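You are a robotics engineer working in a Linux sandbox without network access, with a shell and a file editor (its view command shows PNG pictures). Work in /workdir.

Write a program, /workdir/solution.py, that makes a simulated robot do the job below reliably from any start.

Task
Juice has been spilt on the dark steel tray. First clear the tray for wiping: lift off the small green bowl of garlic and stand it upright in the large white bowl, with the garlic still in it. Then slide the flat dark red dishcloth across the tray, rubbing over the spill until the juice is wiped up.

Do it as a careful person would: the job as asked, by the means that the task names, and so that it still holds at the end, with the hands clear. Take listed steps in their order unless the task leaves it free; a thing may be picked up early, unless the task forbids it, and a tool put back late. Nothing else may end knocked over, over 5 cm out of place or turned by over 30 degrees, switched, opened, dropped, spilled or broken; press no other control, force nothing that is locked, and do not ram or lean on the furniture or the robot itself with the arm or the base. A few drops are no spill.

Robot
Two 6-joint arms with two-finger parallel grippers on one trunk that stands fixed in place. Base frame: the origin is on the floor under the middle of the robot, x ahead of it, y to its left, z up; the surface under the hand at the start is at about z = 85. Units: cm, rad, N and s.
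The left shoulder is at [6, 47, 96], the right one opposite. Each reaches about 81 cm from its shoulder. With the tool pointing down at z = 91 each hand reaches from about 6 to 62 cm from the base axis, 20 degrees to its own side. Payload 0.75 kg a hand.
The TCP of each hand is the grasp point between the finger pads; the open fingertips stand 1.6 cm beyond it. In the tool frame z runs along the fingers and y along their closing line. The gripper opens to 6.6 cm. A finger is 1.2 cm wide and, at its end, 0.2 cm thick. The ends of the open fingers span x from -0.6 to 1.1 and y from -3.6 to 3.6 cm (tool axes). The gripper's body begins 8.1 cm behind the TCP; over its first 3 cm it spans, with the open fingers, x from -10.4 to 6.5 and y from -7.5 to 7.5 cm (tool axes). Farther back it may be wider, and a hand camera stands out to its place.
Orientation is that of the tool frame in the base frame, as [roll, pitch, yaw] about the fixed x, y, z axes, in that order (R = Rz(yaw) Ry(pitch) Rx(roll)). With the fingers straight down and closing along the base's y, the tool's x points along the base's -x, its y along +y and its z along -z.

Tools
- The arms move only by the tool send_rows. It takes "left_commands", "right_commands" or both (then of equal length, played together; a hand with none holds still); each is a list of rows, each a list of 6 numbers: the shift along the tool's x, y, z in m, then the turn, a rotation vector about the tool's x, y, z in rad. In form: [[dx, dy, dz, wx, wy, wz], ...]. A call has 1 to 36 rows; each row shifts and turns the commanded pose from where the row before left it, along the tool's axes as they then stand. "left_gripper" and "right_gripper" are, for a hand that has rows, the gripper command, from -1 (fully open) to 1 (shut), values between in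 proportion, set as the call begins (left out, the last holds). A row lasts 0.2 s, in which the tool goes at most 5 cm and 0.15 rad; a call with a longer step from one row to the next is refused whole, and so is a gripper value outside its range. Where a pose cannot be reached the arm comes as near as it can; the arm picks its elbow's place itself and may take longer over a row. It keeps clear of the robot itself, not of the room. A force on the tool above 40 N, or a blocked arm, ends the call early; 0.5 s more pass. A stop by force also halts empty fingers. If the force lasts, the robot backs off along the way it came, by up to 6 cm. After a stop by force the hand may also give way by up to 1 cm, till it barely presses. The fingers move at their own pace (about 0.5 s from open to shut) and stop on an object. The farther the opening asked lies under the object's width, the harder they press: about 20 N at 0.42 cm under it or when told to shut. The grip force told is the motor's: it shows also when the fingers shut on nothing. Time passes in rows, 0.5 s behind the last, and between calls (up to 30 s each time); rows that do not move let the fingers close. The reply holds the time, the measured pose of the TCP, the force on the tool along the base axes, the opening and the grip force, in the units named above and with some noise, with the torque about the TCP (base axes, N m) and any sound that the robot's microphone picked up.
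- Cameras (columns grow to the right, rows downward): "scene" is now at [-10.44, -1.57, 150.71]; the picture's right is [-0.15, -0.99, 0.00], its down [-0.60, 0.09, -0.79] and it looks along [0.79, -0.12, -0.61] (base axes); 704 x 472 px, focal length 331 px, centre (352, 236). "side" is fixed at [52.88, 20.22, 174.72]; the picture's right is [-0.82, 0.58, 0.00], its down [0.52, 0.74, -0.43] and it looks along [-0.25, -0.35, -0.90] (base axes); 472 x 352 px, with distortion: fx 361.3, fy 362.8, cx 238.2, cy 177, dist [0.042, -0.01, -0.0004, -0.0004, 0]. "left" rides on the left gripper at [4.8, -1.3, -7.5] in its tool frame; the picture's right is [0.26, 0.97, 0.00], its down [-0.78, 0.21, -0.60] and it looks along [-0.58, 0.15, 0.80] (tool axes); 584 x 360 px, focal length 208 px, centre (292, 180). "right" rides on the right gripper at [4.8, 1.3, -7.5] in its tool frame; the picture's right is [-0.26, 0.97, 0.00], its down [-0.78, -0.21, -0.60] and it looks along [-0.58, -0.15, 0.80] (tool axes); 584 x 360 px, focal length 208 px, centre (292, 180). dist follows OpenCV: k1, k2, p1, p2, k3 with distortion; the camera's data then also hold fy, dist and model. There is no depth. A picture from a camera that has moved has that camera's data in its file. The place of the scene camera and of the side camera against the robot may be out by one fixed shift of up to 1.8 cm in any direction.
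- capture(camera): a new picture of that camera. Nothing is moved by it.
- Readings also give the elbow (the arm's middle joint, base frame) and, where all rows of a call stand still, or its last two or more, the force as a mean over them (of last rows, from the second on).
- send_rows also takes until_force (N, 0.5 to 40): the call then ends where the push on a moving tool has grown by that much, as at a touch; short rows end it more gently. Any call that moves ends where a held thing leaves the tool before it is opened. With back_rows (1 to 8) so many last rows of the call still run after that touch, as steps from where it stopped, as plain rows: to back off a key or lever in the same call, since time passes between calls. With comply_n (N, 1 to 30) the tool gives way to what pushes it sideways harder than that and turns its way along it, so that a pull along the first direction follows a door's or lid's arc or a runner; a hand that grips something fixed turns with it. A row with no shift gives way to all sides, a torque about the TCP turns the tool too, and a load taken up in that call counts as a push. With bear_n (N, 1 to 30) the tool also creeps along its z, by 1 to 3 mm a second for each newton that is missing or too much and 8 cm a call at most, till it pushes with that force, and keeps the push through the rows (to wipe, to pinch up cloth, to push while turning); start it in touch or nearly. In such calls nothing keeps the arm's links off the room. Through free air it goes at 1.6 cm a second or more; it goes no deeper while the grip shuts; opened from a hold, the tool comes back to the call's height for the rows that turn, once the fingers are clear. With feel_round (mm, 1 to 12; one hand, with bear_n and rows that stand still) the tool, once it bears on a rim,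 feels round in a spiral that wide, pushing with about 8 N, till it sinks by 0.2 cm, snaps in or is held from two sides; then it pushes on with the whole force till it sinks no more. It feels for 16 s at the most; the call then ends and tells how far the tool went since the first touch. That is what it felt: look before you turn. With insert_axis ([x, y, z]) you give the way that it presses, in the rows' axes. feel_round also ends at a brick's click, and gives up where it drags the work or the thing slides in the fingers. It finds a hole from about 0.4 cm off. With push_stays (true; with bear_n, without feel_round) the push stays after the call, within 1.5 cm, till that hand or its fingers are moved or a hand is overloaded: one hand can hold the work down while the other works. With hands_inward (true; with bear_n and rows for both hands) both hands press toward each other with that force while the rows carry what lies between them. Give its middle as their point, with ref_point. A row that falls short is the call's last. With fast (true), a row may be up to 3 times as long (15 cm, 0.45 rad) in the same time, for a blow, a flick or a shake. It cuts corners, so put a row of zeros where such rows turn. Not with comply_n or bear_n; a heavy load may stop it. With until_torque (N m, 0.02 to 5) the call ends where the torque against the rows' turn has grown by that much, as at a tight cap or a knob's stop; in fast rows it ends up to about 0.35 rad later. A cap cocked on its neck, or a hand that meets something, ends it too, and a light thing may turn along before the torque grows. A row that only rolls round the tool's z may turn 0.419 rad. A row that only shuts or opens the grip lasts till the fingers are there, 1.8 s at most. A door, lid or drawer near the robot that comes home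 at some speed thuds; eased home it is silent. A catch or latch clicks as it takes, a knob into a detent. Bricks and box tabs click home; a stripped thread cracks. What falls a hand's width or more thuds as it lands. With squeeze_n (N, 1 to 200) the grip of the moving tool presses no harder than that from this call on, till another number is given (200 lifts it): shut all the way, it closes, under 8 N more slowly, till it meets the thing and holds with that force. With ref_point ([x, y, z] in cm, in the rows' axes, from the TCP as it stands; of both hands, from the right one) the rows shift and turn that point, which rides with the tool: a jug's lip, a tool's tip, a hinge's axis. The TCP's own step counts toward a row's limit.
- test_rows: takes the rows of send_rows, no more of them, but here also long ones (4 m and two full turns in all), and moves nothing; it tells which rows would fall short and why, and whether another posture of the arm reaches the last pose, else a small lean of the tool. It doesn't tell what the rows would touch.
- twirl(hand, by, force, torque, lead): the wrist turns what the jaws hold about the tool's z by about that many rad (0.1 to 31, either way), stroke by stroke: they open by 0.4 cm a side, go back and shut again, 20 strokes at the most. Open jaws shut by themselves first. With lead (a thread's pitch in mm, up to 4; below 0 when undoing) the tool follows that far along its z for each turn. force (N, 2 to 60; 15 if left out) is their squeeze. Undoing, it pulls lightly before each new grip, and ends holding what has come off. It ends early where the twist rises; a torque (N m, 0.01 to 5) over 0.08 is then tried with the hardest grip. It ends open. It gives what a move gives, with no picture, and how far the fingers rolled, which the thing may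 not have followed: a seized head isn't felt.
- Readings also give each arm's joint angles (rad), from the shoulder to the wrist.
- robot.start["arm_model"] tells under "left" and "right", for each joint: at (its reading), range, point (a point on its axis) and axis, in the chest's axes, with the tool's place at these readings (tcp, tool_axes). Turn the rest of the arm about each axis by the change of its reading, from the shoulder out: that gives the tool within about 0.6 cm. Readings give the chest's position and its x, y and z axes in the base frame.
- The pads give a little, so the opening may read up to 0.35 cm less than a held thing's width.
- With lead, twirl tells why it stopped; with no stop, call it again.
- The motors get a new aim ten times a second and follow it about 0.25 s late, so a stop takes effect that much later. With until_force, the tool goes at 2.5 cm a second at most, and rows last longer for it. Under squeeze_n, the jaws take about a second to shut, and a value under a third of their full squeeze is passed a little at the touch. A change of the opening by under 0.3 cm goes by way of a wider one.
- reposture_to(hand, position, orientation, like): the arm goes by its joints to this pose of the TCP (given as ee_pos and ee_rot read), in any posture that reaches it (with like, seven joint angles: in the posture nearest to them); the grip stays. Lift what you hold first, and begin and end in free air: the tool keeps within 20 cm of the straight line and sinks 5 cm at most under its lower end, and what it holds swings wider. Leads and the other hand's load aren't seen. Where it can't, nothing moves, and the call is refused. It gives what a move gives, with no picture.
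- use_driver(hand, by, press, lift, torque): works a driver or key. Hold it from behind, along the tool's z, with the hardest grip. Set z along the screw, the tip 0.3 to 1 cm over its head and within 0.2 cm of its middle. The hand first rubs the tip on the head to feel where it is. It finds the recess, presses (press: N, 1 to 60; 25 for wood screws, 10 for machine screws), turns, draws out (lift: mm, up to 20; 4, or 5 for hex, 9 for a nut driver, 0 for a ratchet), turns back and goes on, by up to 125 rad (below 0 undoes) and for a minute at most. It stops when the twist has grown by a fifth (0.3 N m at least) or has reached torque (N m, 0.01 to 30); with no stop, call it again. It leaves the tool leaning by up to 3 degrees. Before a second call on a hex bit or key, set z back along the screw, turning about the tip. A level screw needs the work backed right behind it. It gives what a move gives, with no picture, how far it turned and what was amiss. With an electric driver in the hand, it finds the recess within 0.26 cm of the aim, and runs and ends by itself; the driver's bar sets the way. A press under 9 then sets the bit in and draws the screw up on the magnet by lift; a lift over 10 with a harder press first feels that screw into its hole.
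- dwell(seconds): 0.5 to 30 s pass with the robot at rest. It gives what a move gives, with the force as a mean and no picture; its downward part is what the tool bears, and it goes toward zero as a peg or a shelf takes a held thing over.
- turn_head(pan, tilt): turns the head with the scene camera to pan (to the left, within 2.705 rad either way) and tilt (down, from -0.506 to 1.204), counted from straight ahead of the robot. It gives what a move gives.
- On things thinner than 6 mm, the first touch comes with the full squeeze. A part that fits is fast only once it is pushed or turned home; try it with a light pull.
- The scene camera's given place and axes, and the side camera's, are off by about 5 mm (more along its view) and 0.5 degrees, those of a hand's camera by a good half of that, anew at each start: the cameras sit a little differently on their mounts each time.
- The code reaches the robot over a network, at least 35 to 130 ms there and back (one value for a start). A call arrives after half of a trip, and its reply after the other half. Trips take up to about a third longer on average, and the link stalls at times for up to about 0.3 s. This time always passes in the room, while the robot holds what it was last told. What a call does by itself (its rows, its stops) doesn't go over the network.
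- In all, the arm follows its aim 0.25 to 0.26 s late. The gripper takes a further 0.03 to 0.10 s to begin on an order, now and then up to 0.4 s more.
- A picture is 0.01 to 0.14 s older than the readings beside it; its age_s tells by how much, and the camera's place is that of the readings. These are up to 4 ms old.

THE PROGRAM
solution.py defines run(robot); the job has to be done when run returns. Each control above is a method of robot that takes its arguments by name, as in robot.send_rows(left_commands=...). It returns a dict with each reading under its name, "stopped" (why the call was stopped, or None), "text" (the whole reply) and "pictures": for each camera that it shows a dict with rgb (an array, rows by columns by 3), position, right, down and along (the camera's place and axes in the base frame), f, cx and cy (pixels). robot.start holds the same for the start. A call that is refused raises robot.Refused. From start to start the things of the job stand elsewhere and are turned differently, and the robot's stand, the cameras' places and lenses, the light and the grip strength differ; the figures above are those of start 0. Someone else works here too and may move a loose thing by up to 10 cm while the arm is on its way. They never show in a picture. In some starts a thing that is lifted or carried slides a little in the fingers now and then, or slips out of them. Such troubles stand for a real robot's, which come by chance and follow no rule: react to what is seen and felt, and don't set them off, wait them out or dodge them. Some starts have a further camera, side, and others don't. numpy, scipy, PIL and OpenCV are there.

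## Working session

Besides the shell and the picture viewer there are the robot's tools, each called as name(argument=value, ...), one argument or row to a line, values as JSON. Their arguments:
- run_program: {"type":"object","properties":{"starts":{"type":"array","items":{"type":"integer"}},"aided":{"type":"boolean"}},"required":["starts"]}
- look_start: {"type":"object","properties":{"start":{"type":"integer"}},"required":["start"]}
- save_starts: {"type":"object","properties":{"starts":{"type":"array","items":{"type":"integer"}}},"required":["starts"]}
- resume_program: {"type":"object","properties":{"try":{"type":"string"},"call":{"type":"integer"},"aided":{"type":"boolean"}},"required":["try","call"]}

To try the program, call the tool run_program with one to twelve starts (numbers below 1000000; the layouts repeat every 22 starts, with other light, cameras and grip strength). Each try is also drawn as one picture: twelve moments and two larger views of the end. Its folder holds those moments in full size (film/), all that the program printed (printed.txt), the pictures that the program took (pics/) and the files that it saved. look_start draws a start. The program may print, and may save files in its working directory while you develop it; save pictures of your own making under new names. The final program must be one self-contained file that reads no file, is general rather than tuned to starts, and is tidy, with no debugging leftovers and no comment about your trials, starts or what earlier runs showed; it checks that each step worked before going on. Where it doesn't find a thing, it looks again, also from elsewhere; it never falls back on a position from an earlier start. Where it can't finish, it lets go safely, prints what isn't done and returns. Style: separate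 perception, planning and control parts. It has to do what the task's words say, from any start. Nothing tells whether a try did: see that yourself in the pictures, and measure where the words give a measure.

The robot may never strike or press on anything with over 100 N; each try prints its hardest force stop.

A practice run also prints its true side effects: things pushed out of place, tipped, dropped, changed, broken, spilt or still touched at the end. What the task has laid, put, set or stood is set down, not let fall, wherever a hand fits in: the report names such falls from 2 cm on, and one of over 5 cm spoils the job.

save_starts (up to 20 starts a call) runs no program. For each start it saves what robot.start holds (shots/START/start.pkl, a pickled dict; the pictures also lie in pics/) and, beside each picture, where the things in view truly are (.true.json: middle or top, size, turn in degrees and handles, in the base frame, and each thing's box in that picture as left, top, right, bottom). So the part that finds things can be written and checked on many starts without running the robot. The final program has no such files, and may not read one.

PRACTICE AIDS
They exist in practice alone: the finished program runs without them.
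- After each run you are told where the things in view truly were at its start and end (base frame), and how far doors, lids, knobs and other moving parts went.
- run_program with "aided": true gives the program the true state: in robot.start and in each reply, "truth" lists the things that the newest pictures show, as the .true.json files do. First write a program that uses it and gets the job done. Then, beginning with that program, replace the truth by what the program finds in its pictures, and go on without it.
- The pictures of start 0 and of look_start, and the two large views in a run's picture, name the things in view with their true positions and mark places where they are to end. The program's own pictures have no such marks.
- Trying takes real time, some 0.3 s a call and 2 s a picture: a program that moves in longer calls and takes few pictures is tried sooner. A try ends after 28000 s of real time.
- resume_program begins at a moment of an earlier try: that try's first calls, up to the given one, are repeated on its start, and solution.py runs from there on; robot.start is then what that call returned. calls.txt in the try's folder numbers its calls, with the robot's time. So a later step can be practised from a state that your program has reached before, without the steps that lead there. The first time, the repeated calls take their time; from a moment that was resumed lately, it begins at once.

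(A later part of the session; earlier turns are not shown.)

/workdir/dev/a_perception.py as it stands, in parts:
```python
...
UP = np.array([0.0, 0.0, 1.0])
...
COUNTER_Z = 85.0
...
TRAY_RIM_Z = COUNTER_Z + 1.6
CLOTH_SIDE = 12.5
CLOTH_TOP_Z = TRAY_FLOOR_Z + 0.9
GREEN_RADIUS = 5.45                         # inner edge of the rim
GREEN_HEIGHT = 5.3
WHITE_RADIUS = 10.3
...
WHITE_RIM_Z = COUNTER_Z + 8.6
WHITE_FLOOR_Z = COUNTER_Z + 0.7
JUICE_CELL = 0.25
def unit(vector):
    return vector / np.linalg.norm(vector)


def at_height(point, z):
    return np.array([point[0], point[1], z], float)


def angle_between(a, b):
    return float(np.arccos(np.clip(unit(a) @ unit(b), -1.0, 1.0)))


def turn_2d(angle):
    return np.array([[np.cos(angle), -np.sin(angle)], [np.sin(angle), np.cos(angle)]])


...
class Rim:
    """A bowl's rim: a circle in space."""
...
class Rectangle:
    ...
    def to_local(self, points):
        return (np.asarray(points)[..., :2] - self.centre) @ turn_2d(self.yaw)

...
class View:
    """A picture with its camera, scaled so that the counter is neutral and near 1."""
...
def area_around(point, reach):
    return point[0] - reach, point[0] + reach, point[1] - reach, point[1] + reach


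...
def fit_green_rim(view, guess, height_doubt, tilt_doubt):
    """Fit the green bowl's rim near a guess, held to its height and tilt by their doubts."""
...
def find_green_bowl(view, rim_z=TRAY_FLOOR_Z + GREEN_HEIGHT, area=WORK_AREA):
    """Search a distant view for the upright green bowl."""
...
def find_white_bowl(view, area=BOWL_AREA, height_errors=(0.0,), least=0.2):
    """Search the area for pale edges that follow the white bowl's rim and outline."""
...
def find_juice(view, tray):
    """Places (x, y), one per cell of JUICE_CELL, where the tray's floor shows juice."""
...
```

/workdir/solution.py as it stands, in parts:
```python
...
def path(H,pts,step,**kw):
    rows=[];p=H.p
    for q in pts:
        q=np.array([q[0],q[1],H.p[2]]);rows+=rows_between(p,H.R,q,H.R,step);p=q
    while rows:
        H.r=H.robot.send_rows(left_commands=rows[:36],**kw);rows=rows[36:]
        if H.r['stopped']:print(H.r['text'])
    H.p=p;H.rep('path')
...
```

```bash
cd /workdir; sed -i '/find_tray.score = score/d' dev/a_perception.py; cat > dev/b_planning.py <<'E'


# --------------------------------------------------------------------------
# Planning
# --------------------------------------------------------------------------

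WALL_SLOPE = np.radians(19.0)       # the green bowl's wall, from the vertical
BITE = 1.0                          # how far past the rim the TCP goes
FINGERTIP = 1.6                     # how far the fingertips stand beyond the TCP
LEAST_ELBOW_BEND = 0.7              # a straighter arm reads its own friction as a large force
MOST_LEAN = np.radians(54.0)
PARK_Z = COUNTER_Z + 28.0


@dataclass
class Pose:
    position: np.ndarray
    axes: np.ndarray

    def shifted(self, shift):
        return Pose(self.position + shift, self.axes)

    def backed(self, distance):
        return self.shifted(-distance * self.axes[:, 2])

    def to_tool(self, rim):
        return Rim((rim.centre - self.position) @ self.axes, rim.normal @ self.axes, rim.support)

    def to_base(self, rim):
        return Rim(self.position + self.axes @ rim.centre, self.axes @ rim.normal, rim.support)


class Reach:
    """What one arm's links allow. The tool leans away from the shoulder to reach farther."""

    def __init__(self, start, side):
        model = start["arm_model"][side]
        shoulder, elbow, wrist = (np.array(model["point"][joint]) for joint in (1, 3, 5))
        self.shoulder = shoulder + start["chest position"]
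        self.hand = np.linalg.norm(np.array(model["tcp"]) - wrist)
        stretched = np.linalg.norm(elbow - shoulder) + np.linalg.norm(wrist - elbow)
        self.span = stretched * np.cos(LEAST_ELBOW_BEND / 2)

    def outward(self, point):
        return unit(at_height(point[:2] - self.shoulder[:2], 0.0))

    def distance(self, point):
        return float(np.linalg.norm(point[:2] - self.shoulder[:2]))

    def farthest(self, z, lean):
        rise = z + self.hand * np.cos(lean) - self.shoulder[2]
        return np.sqrt(self.span ** 2 - rise ** 2) + self.hand * np.sin(lean)

    def lean_for(self, point, least):
        """The smallest lean from the given one on that reaches the point, or None."""
        for lean in np.arange(least, MOST_LEAN, 0.01):
            if self.farthest(point[2], lean) >= self.distance(point):
                return lean
        return None


def leaning_axes(outward, lean, closing):
    """Tool axes that lean outward, with the fingers closing 'along' that way or 'across' it."""
    z = np.sin(lean) * outward - np.cos(lean) * UP
    y = np.cos(lean) * outward + np.sin(lean) * UP if closing == "along" else np.cross(UP, outward)
    return np.column_stack([np.cross(y, z), y, z])


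def park_pose(reach):
    """Drawn in near the shoulder, out of the head camera's view of the work."""
    inward = -np.sign(reach.shoulder[1])
    return Pose(at_height(reach.shoulder + (15.0, 7.0 * inward, 0.0), PARK_Z), np.diag([-1.0, 1.0, -1.0]))


def pinch_pose(reach, rim):
    """One finger inside the bowl and one outside, on the side nearest the shoulder; None if too far."""
    outward = reach.outward(rim.centre)
    toward_centre = unit(outward - (outward @ rim.normal) * rim.normal)
    down_the_wall = np.sin(WALL_SLOPE) * toward_centre - np.cos(WALL_SLOPE) * rim.normal
    position = rim.centre - (GREEN_RADIUS + 0.15) * toward_centre + BITE * down_the_wall
    wall_lean = np.arctan2(down_the_wall @ outward, -down_the_wall[2])
    lean = reach.lean_for(position, max(wall_lean, 0.0))
    return None if lean is None else Pose(position, leaning_axes(outward, lean, "along"))


def pinched_rim():
    """Where the rim lies in the tool frame once the fingers have drawn the wall into line."""
    sine, cosine = np.sin(WALL_SLOPE), np.cos(WALL_SLOPE)
    centre = (GREEN_RADIUS + 0.15) * np.array([0.0, cosine, sine]) - (0.0, 0.0, BITE)
    return Rim(centre, np.array([0.0, sine, -cosine]))


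def holding_pose(reach, held, place, foot_z):
    """The pose that holds the bowl over a place with its foot at foot_z, as level as it can be."""
    outward = reach.outward(place)
    level_lean = np.clip(np.arctan2(held.normal[1], -held.normal[2]), 0.1, WALL_SLOPE + 0.05)
    sideways = np.clip(np.arcsin(held.normal[0]), -0.25, 0.25)
    for lean in np.arange(level_lean, MOST_LEAN, 0.01):
        axes = leaning_axes(outward, lean, "along")
        axes = Rotation.from_rotvec(sideways * outward).as_matrix() @ axes
        foot = axes @ (held.centre - GREEN_HEIGHT * held.normal)
        pose = Pose(at_height(place, foot_z) - foot, axes)
        if reach.distance(pose.position) <= reach.farthest(pose.position[2], lean):
            break
    return pose


def level_carry_place(reach, place, foot_z):
    """The place, drawn toward the shoulder as far as is needed to hold the bowl level there."""
    limit = reach.farthest(foot_z + GREEN_HEIGHT, WALL_SLOPE) + GREEN_RADIUS - 1.0
    return at_height(place, foot_z) - max(0.0, reach.distance(place) - limit) * reach.outward(place)


def cloth_room(tray, cloth):
    """Where the cloth's middle may go without the cloth riding up the tray's edge."""
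    turn = np.abs(turn_2d(cloth.yaw - tray.yaw))
    return Rectangle(tray.centre, tray.half - turn @ np.full(2, CLOTH_SIDE / 2) - 2.0, tray.yaw)


def rubbing_strokes(room, juice, margin):
    """Places for the cloth's middle: lanes to and fro over the juice, first lengthwise, then crosswise."""
    spots = room.to_local(juice)
    low = np.clip(spots.min(axis=0) - margin, -room.half, room.half)
    high = np.clip(spots.max(axis=0) + margin, -room.half, room.half)
    strokes = []
    for across in (0, 1):
        along = 1 - across
        count = int(np.ceil((high[across] - low[across]) / 1.8)) + 1
        ends = [low[along], high[along]]
        lanes = np.linspace(low[across], high[across], count)
        for lane in lanes[::-1] if across else lanes:
            for end in ends:
                strokes.append((lane, end) if across == 0 else (end, lane))
            ends.reverse()
    return room.to_base(np.array(strokes))


def cloth_rest(room, home, wet):
    """The place nearest the cloth's own where it leaves all that was wet in plain view."""
    steps = [np.linspace(-half, half, 25) for half in room.half]
    places = room.to_base(np.stack(np.meshgrid(*steps), axis=-1).reshape(-1, 2))
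    gaps = np.abs(room.to_local(places)[:, None] - room.to_local(wet)).max(axis=2).min(axis=1)
    covered = np.maximum(0.0, CLOTH_SIDE / 2 + 3.0 - gaps)
    return places[np.argmin(np.linalg.norm(places - home, axis=1) + 10.0 * covered)]


def pressing_pose(reach, fingertips, lean):
    """Both fingertips level, with the point between them at the given place."""
    axes = leaning_axes(reach.outward(fingertips), lean, "across")
    return Pose(fingertips - FINGERTIP * axes[:, 2], axes)


def rows_through(poses, pace, turn_pace=0.11):
    """Rows for send_rows that lead in straight lines from the first pose through the others."""
    rows = []
    for first, second in zip(poses, poses[1:]):
        shift = second.position - first.position
        turn = Rotation.from_matrix(first.axes.T @ second.axes).as_rotvec()
        count = int(np.ceil(max(np.linalg.norm(shift) / pace, np.linalg.norm(turn) / turn_pace, 1.0)))
        for index in range(count):
            axes = first.axes @ Rotation.from_rotvec(turn * index / count).as_matrix()
            rows.append([float(value) for value in (*(shift @ axes / count / 100), *(turn / count))])
    return rows
E
cat > dev/c_control.py <<'E'


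# --------------------------------------------------------------------------
# Control
# --------------------------------------------------------------------------

FULL_OPENING = 6.6
ROWS_PER_CALL = 36
PRESS_N = 4.0


class Setback(Exception):
    """A step did not work out."""


class Arm:
    """One arm. It remembers its commanded pose (aim), which the soft joints only come near."""

    def __init__(self, robot, side):
        self.robot, self.side = robot, side
        self.reach = Reach(robot.start, side)
        self.reading = robot.start
        self.aim = self.pose

    @property
    def pose(self):
        angles = self.reading[self.side + "_ee_rot"]
        return Pose(np.array(self.reading[self.side + "_ee_pos"], float),
                    Rotation.from_euler("xyz", angles).as_matrix())

    @property
    def opening(self):
        return self.reading[self.side + "_width"]

    @property
    def holds(self):
        return self.opening > 0.12 and self.reading[self.side + "_grip_force"] > 5.0

    def send(self, rows, opening=None, **options):
        """Play the rows; returns why they were stopped, or None."""
        if opening is not None:
            options[self.side + "_gripper"] = 1.0 - 2.0 * opening / FULL_OPENING
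        for first in range(0, len(rows), ROWS_PER_CALL):
            options[self.side + "_commands"] = rows[first:first + ROWS_PER_CALL]
            self.reading = self.robot.send_rows(**options)
            if self.reading["stopped"]:
                self.aim = self.pose
                return self.reading["stopped"]
        return None

    def move(self, *poses, pace=2.5, **options):
        rows = rows_through([self.aim, *poses], pace)
        self.aim = poses[-1]
        stopped = self.send(rows, **options)
        if stopped:
            raise Setback(f"the {self.side} arm's move ended early: {stopped}")

    def steer_to(self, pose, **options):
        """Go on to the pose, allowing for how far the arm now lags its aim."""
        self.move(pose.shifted(self.aim.position - self.pose.position), **options)

    def feel_toward(self, pose, force):
        """Go slowly toward the pose until something is touched; returns whether it was."""
        rows = rows_through([self.aim, pose], 0.3)
        self.aim = pose
        return self.send(rows, until_force=force) is not None

    def set_fingers(self, opening, rows=2):
        self.send([[0.0] * 6] * rows, opening=opening)

    def look(self):
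        return View(self.robot.capture(camera=self.side)["pictures"][self.side])

    def park(self):
        """Rise clear of the counter, then draw in."""
        park = park_pose(self.reach)
        here = self.pose.position
        if np.linalg.norm(here - park.position) < 4.0:
            return
        height = max(COUNTER_Z + 21.0, here[2] + 2.5)
        drawn_in = max(0.0, self.reach.distance(here) - self.reach.farthest(height, 0.1))
        above = at_height(here, height) - min(drawn_in, 0.7 * (height - here[2])) * self.reach.outward(here)
        self.move(Pose(above, self.aim.axes), park, pace=3.5)


class Head:
    """The head camera, with the shift that makes it agree with the hand camera."""

    GAZES = ((-0.1, 0.85), (-0.4, 0.8), (0.25, 0.8), (-0.1, 0.6))

    def __init__(self, robot):
        self.robot = robot
        self.shift = np.zeros(3)
        self.gaze = None

    def look(self, gaze=GAZES[0]):
        if gaze != self.gaze:
            self.robot.turn_head(pan=gaze[0], tilt=gaze[1])
            self.gaze = gaze
        return View(self.robot.capture(camera="scene")["pictures"]["scene"], self.shift)

    def search(self, name, finder, view=None):
        """Find a thing in the given view, or else in new ones from other head positions."""
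        found = finder(view) if view is not None else None
        for gaze in self.GAZES:
            if found is None:
                found = finder(self.look(gaze))
        if found is None:
            raise Setback(f"{name} is not to be seen")
        return found


class Job:
    def __init__(self, robot):
        self.robot = robot
        self.left, self.right = Arm(robot, "left"), Arm(robot, "right")
        self.head = Head(robot)

    # The green bowl

    def move_bowl(self):
        arm = self.right
        self.left.park()
        arm.park()
        view = self.head.look()
        green = self.head.search("the green bowl", find_green_bowl, view)
        white = self.head.search("the white bowl", find_white_bowl, view)
        log("scene", green, white)
        pinched = self.pinch_bowl(arm, green)
        shift = at_height(pinched.centre - green.centre, 0.0)
        self.head.shift = self.head.shift + shift
        white.centre = white.centre + shift
        log("shift", self.head.shift)
        held = self.lift_bowl(arm, pinched)
        held, white = self.carry_over(arm, held, white)
        self.set_bowl_down(arm, held, white.centre, WHITE_FLOOR_Z)
        arm.park()
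        view = self.head.look()
        log("end", find_green_bowl(view), find_white_bowl(view))

    def pinch_bowl(self, arm, rim):
        """Close in on the rim by sight and shut the fingers on it; returns where the rim stood."""
        for back in (11.0, 4.0, 0.0):
            pinch = pinch_pose(arm.reach, rim)
            if pinch is None:
                raise Setback("the green bowl is out of reach")
            if back > 10:
                arm.move(pinch.backed(back + 8.0), pinch.backed(back), opening=4.2, pace=3.0)
            else:
                arm.steer_to(pinch.backed(back), pace=1.2)
            seen = fit_green_rim(arm.look(), Rim(rim.centre, UP), 1.5, 0.1)
            log("look", back, seen, "lean", np.degrees(angle_between(pinch.axes[:, 2], -UP)))
            if seen is None:
                raise Setback("the hand camera lost the green bowl")
            rim = Rim(seen.centre, UP)
        log("pinch error", (pinch_pose(arm.reach, rim).position - arm.pose.position) @ arm.pose.axes)
        arm.set_fingers(1.8)
        arm.set_fingers(0.0, rows=3)
        if not arm.holds:
            raise Setback("the fingers shut beside the rim")
        return rim

    def check_hold(self, arm, held, view=None):
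        """See how the bowl now sits in the fingers (tool frame)."""
        seen = arm.holds and fit_green_rim(view or arm.look(), arm.pose.to_base(held), 1.5, 0.25)
        if not seen:
            raise Setback("the green bowl has left the fingers")
        log("held", arm.pose.to_tool(seen), "base", seen, "tilt", np.degrees(seen.tilt))
        return arm.pose.to_tool(seen)

    def lift_bowl(self, arm, rim):
        """Lift the bowl clear of the tray's edge and draw it in until it can be held level."""
        held = pinched_rim()
        foot_z = TRAY_RIM_Z + 2.5
        place = level_carry_place(arm.reach, rim.centre, foot_z)
        arm.move(holding_pose(arm.reach, held, rim.centre + 0.25 * (place - rim.centre), foot_z - 1.5),
                 holding_pose(arm.reach, held, place, foot_z), pace=1.2)
        return self.check_hold(arm, held)

    def carry_over(self, arm, held, white):
        """Bring the bowl over the white one, looking where that stands on the way."""
        foot_z = WHITE_RIM_Z + 2.2
        here = arm.pose.to_base(held).centre
        way = at_height(here - white.centre, 0.0)
        gap = min(np.linalg.norm(way), WHITE_RADIUS + GREEN_RADIUS + 2.0)
        beside = level_carry_place(arm.reach, white.centre + gap * unit(way), foot_z)
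        arm.move(holding_pose(arm.reach, held, beside, foot_z), pace=2.0)
        held = self.check_hold(arm, held)
        log("white from the head", find_white_bowl(self.head.look()))
        arm.steer_to(holding_pose(arm.reach, held, white.centre, foot_z), pace=2.0)
        view = arm.look()
        held = self.check_hold(arm, held, view)
        seen = find_white_bowl(view, area_around(white.centre, 6.0), np.arange(-1.5, 1.6, 0.5), 0.05)
        log("white from the hand", seen, "from the head", find_white_bowl(self.head.look(), least=0.05))
        return held, seen or white

    def set_bowl_down(self, arm, held, place, floor_z):
        """Lower the bowl until it stands, let go and draw the fingers out."""
        arm.move(holding_pose(arm.reach, held, place, floor_z + 5.0), pace=1.2)
        held = self.check_hold(arm, held)
        arm.steer_to(holding_pose(arm.reach, held, place, floor_z + 1.8), pace=0.6)
        touched = arm.feel_toward(arm.aim.shifted(-3.2 * UP), 3.0)
        log("touched", touched, arm.reading["text"][-200:])
        held = self.check_hold(arm, held)
        arm.set_fingers(1.5, rows=3)
        rim = arm.pose.to_base(held)
        way_out = unit(UP - arm.aim.axes[:, 2])
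        arm.move(arm.aim.shifted(11.0 * way_out), pace=1.2)
        seen = fit_green_rim(arm.look(), Rim(rim.centre, UP), 1.5, 0.3)
        log("set down", seen)

    # The juice

    def wipe_tray(self):
        arm = self.left
        view = self.head.look()
        tray = self.head.search("the tray", find_tray, view)
        cloth = self.head.search("the dishcloth", find_cloth, view)
        home = cloth.centre
        juice = wet = find_juice(view, tray)
        for margin in (2.5, 2.5, 2.5):
            log("juice", len(juice) * JUICE_CELL ** 2, tray, cloth)
            room = cloth_room(tray, cloth)
            strokes = rubbing_strokes(room, wet, margin)
            self.slide_cloth(arm, cloth, [*strokes, cloth_rest(room, home, wet)])
            view = self.head.look()
            DEBUG_SIDE(self.robot)
            cloth = self.head.search("the dishcloth", find_cloth, view)
            juice = find_juice(view, tray)
        log("juice", len(juice) * JUICE_CELL ** 2, tray, cloth)

    def slide_cloth(self, arm, cloth, places):
        """Press two fingertips on the cloth's middle, lead it through the places, and lift off."""
        middle = at_height(cloth.centre, CLOTH_TOP_Z)
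        farthest = max([cloth.centre, *places], key=arm.reach.distance)
        lean = arm.reach.lean_for(at_height(farthest, CLOTH_TOP_Z + 8.0), np.radians(15.0))
        if lean is None:
            raise Setback("the dishcloth is out of reach")
        press = pressing_pose(arm.reach, middle, lean)
        arm.move(press.backed(14.0), press.backed(5.0), opening=5.0, pace=3.5)
        arm.steer_to(press.backed(1.5), pace=1.0)
        arm.send([[0.0] * 6] * 10, bear_n=PRESS_N)
        log("pressing", arm.pose.position - press.position, np.degrees(lean))
        start = arm.aim
        arm.move(*(start.shifted(at_height(place - cloth.centre, 0.0)) for place in places),
                 pace=1.5, bear_n=PRESS_N)
        arm.move(arm.aim.backed(9.0), pace=1.5)
        arm.aim = Pose(arm.pose.position + 0.8 * UP, arm.aim.axes)
        arm.park()


def run(robot):
    job = Job(robot)
    job.move_bowl()
    job.wipe_tray()
E
cat > dev/spy.py <<'E'
"""development only: logs every call, with the truth where given"""
import numpy as np,sys
np.set_printoptions(precision=2,suppress=True,linewidth=200)
def log(*a): print(' *',*[(f'Rim{x.centre} n{x.normal} s{x.support:.2f}' if type(x).__name__=='Rim' else (f'{x:.2f}' if isinstance(x,float) else x)) for x in a])
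def DEBUG_SIDE(robot):
    if 'side' in robot.start['pictures']: robot.capture(camera='side')
class Spy:
    def __init__(s,robot): s._r=robot;s.start=robot.start;s.Refused=robot.Refused;s.n=0;s.last={}
    def __getattr__(s,name):
        f=getattr(s._r,name)
        def call(**kw):
            r=f(**kw);s.n+=1
            if name=='send_rows':
                for h in('left','right'):
                    if h+'_commands' in kw:
                        print(s.n,h[0],len(kw[h+'_commands']),'t',r['clock'],r[h+'_ee_pos'],'F',r[h+'_force'],'w',r[h+'_width'],r[h+'_grip_force'],'q4',r[h+'_joint angles'][3],r['stopped'] or '',*[l for l in r['text'].split('\n') if 'sound' in l or 'heard' in l or 'thud' in l])
            elif name=='capture':
                out=[]
                for t in r.get('truth',[]):
                    k={'green bowl':'G','large white bowl':'W','dark red dishcloth':'C','dark steel tray':'T'}.get(t['name'])
                    if k:
                        v=(t['centre'],t.get('tilt'),t.get('yaw'))
                        if s.last.get(k)!=v: out.append(f'{k}{v[0]} tilt {v[1]} yaw {v[2]}');s.last[k]=v
                print(s.n,'capture',kw['camera'],*out)
            return r
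        return call
E
cat > dev/build.sh <<'E'
#!/bin/bash
cd /workdir
cat dev/a_perception.py dev/b_planning.py dev/c_control.py > dev/prog.py
if [ "$1" = final ]; then cp dev/prog.py solution.py; else
cat dev/prog.py > solution.py
cat >> solution.py <<'F'

import sys; sys.path.insert(0,'/workdir/dev')
from spy import *
_run=run
def run(robot):
    import contextlib,traceback
    with open('log.txt','w') as f, contextlib.redirect_stdout(f):
        try: _run(Spy(robot))
        except Exception: traceback.print_exc(file=f)
    print(open('log.txt').read().strip().split('\n')[-1][:200])
F
fi
python3 -m py_compile solution.py
E
chmod +x dev/build.sh; dev/build.sh; python3 - <<'E'
import sys;sys.path.insert(0,'dev')
from u import *
from prog import *
d,T=start(0);R=Reach(d,'right')
h=pinched_rim();h.normal=unit(h.normal+[0.15,0,0])
p=holding_pose(R,h,np.array([41.,-28,0]),86);print(p.to_base(h))
for g in ([56.5,5.1,90.7],[61.5,5.1,90.7],[56.5,0.1,90.7]):
    p=pinch_pose(R,Rim(np.array(g),UP));print(p.position,np.degrees(angle_between(p.axes[:,2],-UP)),level_carry_place(R,np.array(g),89))
E
```

```text
Rim(centre=array([ 41. , -28. ,  91.3]), normal=array([6.96596504e-18, 6.59894443e-18, 1.00000000e+00]), support=0.0)
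[52.82939586  1.31234947 89.75448142] 34.46986046853224 [51.38998249 -0.17296321 89.        ]
[57.65480803  1.48971884 89.75448142] 46.50197416627954 [53.54842627 -2.36579548 89.        ]
[52.64318446 -3.4978612  89.75448142] 24.156620156177407 [53.69212946 -2.51934448 89.        ]
```

```bash
cd /workdir && ls && cat dev/build.sh && cat dev/spy.py && wc -l dev/*.py && cat dev/a_perception.py
```

```text
__pycache__
dev
pics
runs
shots
solution.py
start0
viz
#!/bin/bash
cd /workdir
cat dev/a_perception.py dev/b_planning.py dev/c_control.py > dev/prog.py
if [ "$1" = final ]; then cp dev/prog.py solution.py; else
cat dev/prog.py > solution.py
cat >> solution.py <<'F'

import sys; sys.path.insert(0,'/workdir/dev')
from spy import *
_run=run
def run(robot):
    import contextlib,traceback
    with open('log.txt','w') as f, contextlib.redirect_stdout(f):
        try: _run(Spy(robot))
        except Exception: traceback.print_exc(file=f)
    print(open('log.txt').read().strip().split('\n')[-1][:200])
F
fi
python3 -m py_compile solution.py
"""development only: logs every call, with the truth where given"""
import numpy as np,sys
np.set_printoptions(precision=2,suppress=True,linewidth=200)
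def log(*a): print(' *',*[(f'Rim{x.centre} n{x.normal} s{x.support:.2f}' if type(x).__name__=='Rim' else (f'{x:.2f}' if isinstance(x,float) else x)) for x in a])
def DEBUG_SIDE(robot):
    if 'side' in robot.start['pictures']: robot.capture(camera='side')
class Spy:
    def __init__(s,robot): s._r=robot;s.start=robot.start;s.Refused=robot.Refused;s.n=0;s.last={}
    def __getattr__(s,name):
        f=getattr(s._r,name)
        def call(**kw):
            r=f(**kw);s.n+=1
            if name=='send_rows':
                for h in('left','right'):
                    if h+'_commands' in kw:
                        print(s.n,h[0],len(kw[h+'_commands']),'t',r['clock'],r[h+'_ee_pos'],'F',r[h+'_force'],'w',r[h+'_width'],r[h+'_grip_force'],'q4',r[h+'_joint angles'][3],r['stopped'] or '',*[l for l in r['text'].split('\n') if 'sound' in l or 'heard' in l or 'thud' in l])
            elif name=='capture':
                out=[]
                for t in r.get('truth',[]):
                    k={'green bowl':'G','large white bowl':'W','dark red dishcloth':'C','dark steel tray':'T'}.get(t['name'])
                    if k:
                        v=(t['centre'],t.get('tilt'),t.get('yaw'))
                        if s.last.get(k)!=v: out.append(f'{k}{v[0]} tilt {v[1]} yaw {v[2]}');s.last[k]=v
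                print(s.n,'capture',kw['camera'],*out)
            return r
        return call
  302 dev/a_perception.py
  163 dev/b_planning.py
  255 dev/c_control.py
   46 dev/lib.py
   12 dev/mont.py
   10 dev/pics.py
  720 dev/prog.py
   26 dev/spy.py
   14 dev/summ.py
    9 dev/t1.py
   16 dev/t2.py
   36 dev/u.py
 1609 total
"""Clear the garlic bowl off the tray into the white bowl, then wipe up the juice.

Lengths are in cm and angles in rad, in the robot's base frame unless noted.
"""
from dataclasses import dataclass

import cv2
import numpy as np
from scipy.optimize import least_squares
from scipy.spatial.transform import Rotation

UP = np.array([0.0, 0.0, 1.0])

# Measures of the counter and of the things on it.
COUNTER_Z = 85.0
WORK_AREA = (14.0, 80.0, -62.0, 48.0)       # x from, x to, y from, y to
BOWL_AREA = (16.0, 70.0, -62.0, 20.0)       # where the right arm could set a bowl down
TRAY_HALF = np.array([16.25, 19.25])
TRAY_FLOOR_Z = COUNTER_Z + 0.4
TRAY_RIM_Z = COUNTER_Z + 1.6
CLOTH_SIDE = 12.5
CLOTH_TOP_Z = TRAY_FLOOR_Z + 0.9
GREEN_RADIUS = 5.45                         # inner edge of the rim
GREEN_HEIGHT = 5.3
WHITE_RADIUS = 10.3
WHITE_PROFILE = ((8.6, WHITE_RADIUS), (6.5, 9.95), (4.5, 9.2), (3.5, 8.6), (2.5, 7.8), (1.0, 5.9))
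WHITE_RIM_Z = COUNTER_Z + 8.6
WHITE_FLOOR_Z = COUNTER_Z + 0.7
JUICE_CELL = 0.25


def unit(vector):
    return vector / np.linalg.norm(vector)


def at_height(point, z):
    return np.array([point[0], point[1], z], float)


def angle_between(a, b):
    return float(np.arccos(np.clip(unit(a) @ unit(b), -1.0, 1.0)))


def turn_2d(angle):
    return np.array([[np.cos(angle), -np.sin(angle)], [np.sin(angle), np.cos(angle)]])


# --------------------------------------------------------------------------
# Perception
# --------------------------------------------------------------------------

@dataclass
class Rim:
    """A bowl's rim: a circle in space."""
    centre: np.ndarray
    normal: np.ndarray
    support: float = 0.0        # share of the circle that the picture confirms

    def spokes(self, count):
        """Unit vectors all round, in the rim's plane."""
        first = unit(np.cross(self.normal, np.eye(3)[np.argmin(np.abs(self.normal))]))
        angles = np.linspace(0.0, 2 * np.pi, count, endpoint=False)[:, None]
        return np.cos(angles) * first + np.sin(angles) * np.cross(self.normal, first)

    @property
    def tilt(self):
        return angle_between(self.normal, UP)


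@dataclass
class Rectangle:
    centre: np.ndarray
    half: np.ndarray
    yaw: float

    def to_local(self, points):
        return (np.asarray(points)[..., :2] - self.centre) @ turn_2d(self.yaw)

    def to_base(self, points):
        return np.asarray(points) @ turn_2d(self.yaw).T + self.centre

    def contains(self, points, margin=0.0):
        return np.all(np.abs(self.to_local(points)) <= self.half - margin, axis=-1)


class View:
    """A picture with its camera, scaled so that the counter is neutral and near 1."""

    def __init__(self, picture, shift=(0.0, 0.0, 0.0)):
        self.origin = np.asarray(picture["position"], float) + shift
        self.axes = np.column_stack([picture[key] for key in ("right", "down", "along")])
        self.focal = float(picture["f"])
        self.middle = np.array([picture["cx"], picture["cy"]], float) - 0.5
        rgb = np.asarray(picture["rgb"], np.float32)
        low, high = rgb.min(axis=2), rgb.max(axis=2)
        pale = (low >= np.percentile(low, 85)) & (low > 0.6 * high)
        white = np.median(rgb[pale], axis=0) if pale.sum() > 100 else np.full(3, 200.0)
        self.rgb = (rgb / np.maximum(white, 60.0)).astype(np.float32)

    def project(self, points):
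        local = (points - self.origin) @ self.axes
        return self.middle + self.focal * local[..., :2] / np.maximum(local[..., 2:], 1e-2)

    def colours(self, points):
        """The colour seen toward each of a grid of points; black outside the picture."""
        pixels = np.clip(self.project(points), -9.0, 9999.0).astype(np.float32)
        return cv2.remap(self.rgb, pixels[..., 0], pixels[..., 1], cv2.INTER_LINEAR)

    def from_above(self, z, area, step):
        """The picture laid on a level plane: each cell's place and colour."""
        xs, ys = np.arange(area[0], area[1], step), np.arange(area[2], area[3], step)
        places = np.stack(np.meshgrid(xs, ys, [z], indexing="ij"), axis=-1)[:, :, 0]
        return places, self.colours(places)


def area_around(point, reach):
    return point[0] - reach, point[0] + reach, point[1] - reach, point[1] + reach


def greenness(rgb):
    red, green, blue = np.moveaxis(rgb, -1, 0)
    return (green - np.maximum(red, blue)) / (green + 0.15)


def blobs(mask, least):
    """The connected parts of a mask with at least so many cells, largest first."""
    count, labels, stats, _ = cv2.connectedComponentsWithStats(mask.astype(np.uint8))
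    order = sorted(range(1, count), key=lambda i: -stats[i, cv2.CC_STAT_AREA])
    return [labels == i for i in order if stats[i, cv2.CC_STAT_AREA] >= least]


def green_edge_rays(view, rim, spokes=120):
    """Sight lines to where the bowl's white inside first turns green, going outward."""
    radii = np.arange(1.0, 1.9 * GREEN_RADIUS, 0.04)
    points = rim.centre + rim.spokes(spokes)[:, None] * radii[:, None]
    colours = view.colours(points)
    green, light = greenness(colours), colours[..., 1]
    rays = []
    for spoke in range(spokes):
        hits = np.flatnonzero(green[spoke] > 0.07)
        if len(hits) == 0 or hits[0] < 15 or light[spoke, hits[0] - 15:hits[0]].max() < 0.25:
            continue
        first = hits[0]
        half = 0.5 * green[spoke, first:first + 10].max()
        edge = first - 5 + np.argmax(green[spoke, first - 5:first + 10] >= half)
        rays.append(unit(points[spoke, edge] - view.origin))
    return np.array(rays).reshape(-1, 3), spokes


def fit_green_rim(view, guess, height_doubt, tilt_doubt):
    """Fit the green bowl's rim near a guess, held to its height and tilt by their doubts."""
    across, along = guess.spokes(4)[:2]

    def rim_of(x):
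        return Rim(guess.centre + x[0] * across + x[1] * along + x[2] * guess.normal,
                   unit(guess.normal + x[3] * across + x[4] * along))

    def misses(x, rays):
        rim = rim_of(x)
        depth = (rim.centre - view.origin) @ rim.normal / (rays @ rim.normal)
        return np.linalg.norm(view.origin + depth[:, None] * rays - rim.centre, axis=1) - GREEN_RADIUS

    def cost(x, rays, scale):
        miss = misses(x, rays) / scale
        robust = np.sign(miss) * np.sqrt(np.log1p(miss ** 2))
        return np.concatenate([robust, [x[2] / height_doubt], x[3:] / tilt_doubt])

    x = np.zeros(5)
    for scale in (1.5, 0.6, 0.3, 0.25):
        rays, spokes = green_edge_rays(view, rim_of(x))
        if len(rays) < 0.2 * spokes:
            return None
        x = least_squares(cost, x, args=(rays, scale), max_nfev=40).x
    rim = rim_of(x)
    rim.support = np.sum(np.abs(misses(x, rays)) < 0.35) / spokes
    return rim if rim.support >= 0.25 else None


def find_green_bowl(view, rim_z=TRAY_FLOOR_Z + GREEN_HEIGHT, area=WORK_AREA):
    """Search a distant view for the upright green bowl."""
    step = 0.25
    places, colours = view.from_above(rim_z, area, step)
    found = []
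    for blob in blobs(greenness(colours) > 0.1, 3.0 / step ** 2)[:6]:
        patch = places[blob].mean(axis=0)
        away = unit(at_height(patch - view.origin, 0.0))
        for offset in (5.5, 2.5):
            rim = fit_green_rim(view, Rim(patch + offset * away, UP), 0.01, 0.001)
            if rim is not None:
                inside = view.colours(rim.centre + 0.7 * GREEN_RADIUS * rim.spokes(24)[None])
                if np.median(inside.min(axis=-1)) > 0.3:
                    found.append(rim)
    return max(found, key=lambda rim: rim.support, default=None)


def find_white_bowl(view, area=BOWL_AREA, height_errors=(0.0,), least=0.2):
    """Search the area for pale edges that follow the white bowl's rim and outline."""
    step, border = 0.2, 18.0
    wide = np.add(area, (-border, border, -border, border))
    places, colours = view.from_above(WHITE_RIM_Z, wide, step)
    pale = ((colours.min(axis=2) > 0.27) & (greenness(colours) < 0.06)).astype(np.float32)
    grey = blur(colours.mean(axis=2), 0.8)
    slope = (cv2.Sobel(grey, cv2.CV_32F, 0, 1) + 1j * cv2.Sobel(grey, cv2.CV_32F, 1, 0)) / 8
    slope -= blur(slope, 2.0)                   # soft shadows are no edges
    edges = cv2.erode(pale, np.ones((5, 5))) * slope ** 2 / (np.abs(slope) ** 2 + 0.005 ** 2)
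    edges = blur(edges, 1.2) - 0.5 * blur(edges, 6.0)
    paleness = cv2.blur(pale, (60, 60))

    # Places in the plane are complex numbers here, and edge directions doubled angles.
    outward = np.exp(2j * np.pi * np.arange(60) / 60)
    camera = complex(*view.origin[:2])

    def look_up(image, points):
        rows = np.clip(np.rint((points.real - wide[0]) / step).astype(int), 0, image.shape[0] - 1)
        columns = np.clip(np.rint((points.imag - wide[2]) / step).astype(int), 0, image.shape[1] - 1)
        return image[rows, columns]

    def best_in(box, spacing, error):
        centres = (np.arange(box[0], box[1], spacing)[:, None]
                   + 1j * np.arange(box[2], box[3], spacing)).reshape(-1, 1)
        centres = centres[look_up(paleness, centres[:, 0]) > 0.25]
        if len(centres) == 0:
            return 0.0, (0.0, 0.0, 0.0)
        rim = outline = None
        for height, radius in WHITE_PROFILE:
            scale = (view.origin[2] - WHITE_RIM_Z) / (view.origin[2] - COUNTER_Z - height - error)
            ring = camera + scale * (centres + radius * outward - camera)
            if rim is None:
                rim = outline = ring
            outline = np.where(((ring - outline) / outward).real > 0, ring, outline)
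        agreement = (look_up(edges, rim) + look_up(edges, outline)) / outward ** 2
        scores = agreement.real.mean(axis=1) / 2
        centre = centres[np.argmax(scores), 0]
        return float(scores.max()), (centre.real, centre.imag, WHITE_RIM_Z + error)

    _, coarse = max(best_in(area, 0.5, error) for error in height_errors)
    score, centre = max(best_in(area_around(coarse, 0.8), 0.1, error) for error in height_errors)
    return Rim(np.array(centre), UP, score) if score >= least else None


def blur(image, sigma):
    if np.iscomplexobj(image):
        return blur(image.real, sigma) + 1j * blur(image.imag, sigma)
    return cv2.GaussianBlur(np.ascontiguousarray(image, np.float32), (0, 0), sigma)


def correlate(image, kernel):
    return cv2.filter2D(image.astype(np.float32), -1, kernel.astype(np.float32),
                        borderType=cv2.BORDER_CONSTANT)


def find_tray(view):
    """Match a dark rectangle of the tray's size that has a bright edge and pale counter round it."""
    step = 0.3
    places, colours = view.from_above(TRAY_RIM_Z, WORK_AREA, step)
    light = np.clip(colours.min(axis=2) / 0.7, 0.0, 1.0)
    lines = cv2.morphologyEx(light, cv2.MORPH_TOPHAT, np.ones((7, 7)))
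    span = np.arange(-95, 96) * step
    offsets = np.stack(np.meshgrid(span, span, indexing="ij"), axis=-1)

    def match(yaw):
        depth = np.min(TRAY_HALF - np.abs(offsets @ turn_2d(yaw)), axis=-1)
        inner, outer = (depth > 0.8) & (depth < 3.0), (depth < 0.5) & (depth > -1.8)
        edge = np.abs(depth - 0.2) < 0.35
        score = correlate(light, outer / outer.sum() - inner / inner.sum())
        score += correlate(lines, edge / edge.sum())
        peak = np.unravel_index(np.argmax(score), score.shape)
        return score[peak], yaw, peak

    coarse = max(match(yaw) for yaw in np.radians(np.arange(-90, 90, 3)))
    score, yaw, peak = max(match(coarse[1] + turn) for turn in np.radians(np.arange(-2, 3)))
    return Rectangle(places[peak][:2], TRAY_HALF, yaw) if score > 0.3 else None


def cloth_mask(colours):
    red, green, blue = np.moveaxis(colours, -1, 0)
    return (red > 0.07) & (red > 2.2 * np.maximum(green, blue) + 0.01)


def find_cloth(view, area=WORK_AREA):
    """The rectangle round the largest dark red patch, if that is a good part of the cloth."""
    step = 0.2
    places, colours = view.from_above(CLOTH_TOP_Z, area, step)
    mask = cloth_mask(blur(colours, 1.0)).astype(np.uint8)
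    patches = blobs(cv2.morphologyEx(mask, cv2.MORPH_OPEN, np.ones((5, 5))), 0.4 * (CLOTH_SIDE / step) ** 2)
    if not patches:
        return None
    centre, size, degrees = cv2.minAreaRect(places[patches[0]][:, :2].astype(np.float32))
    if degrees > 45:
        size, degrees = size[::-1], degrees - 90
    return Rectangle(np.array(centre), np.array(size) / 2, np.radians(degrees))


def find_juice(view, tray):
    """Places (x, y), one per cell of JUICE_CELL, where the tray's floor shows juice."""
    places, colours = view.from_above(TRAY_FLOOR_Z, area_around(tray.centre, 26.0), JUICE_CELL)
    colours = blur(colours, 1.0)
    red, green, blue = np.moveaxis(colours, -1, 0)
    near_cloth = cv2.dilate(cloth_mask(colours).astype(np.uint8), np.ones((7, 7))) > 0
    orange = (red - 1.45 * blue > 0.07) & (green > 1.1 * blue)
    patches = blobs(orange & ~near_cloth & tray.contains(places, 1.0), 4)
    return np.concatenate([places[patch][:, :2] for patch in patches] + [np.empty((0, 2))])
```

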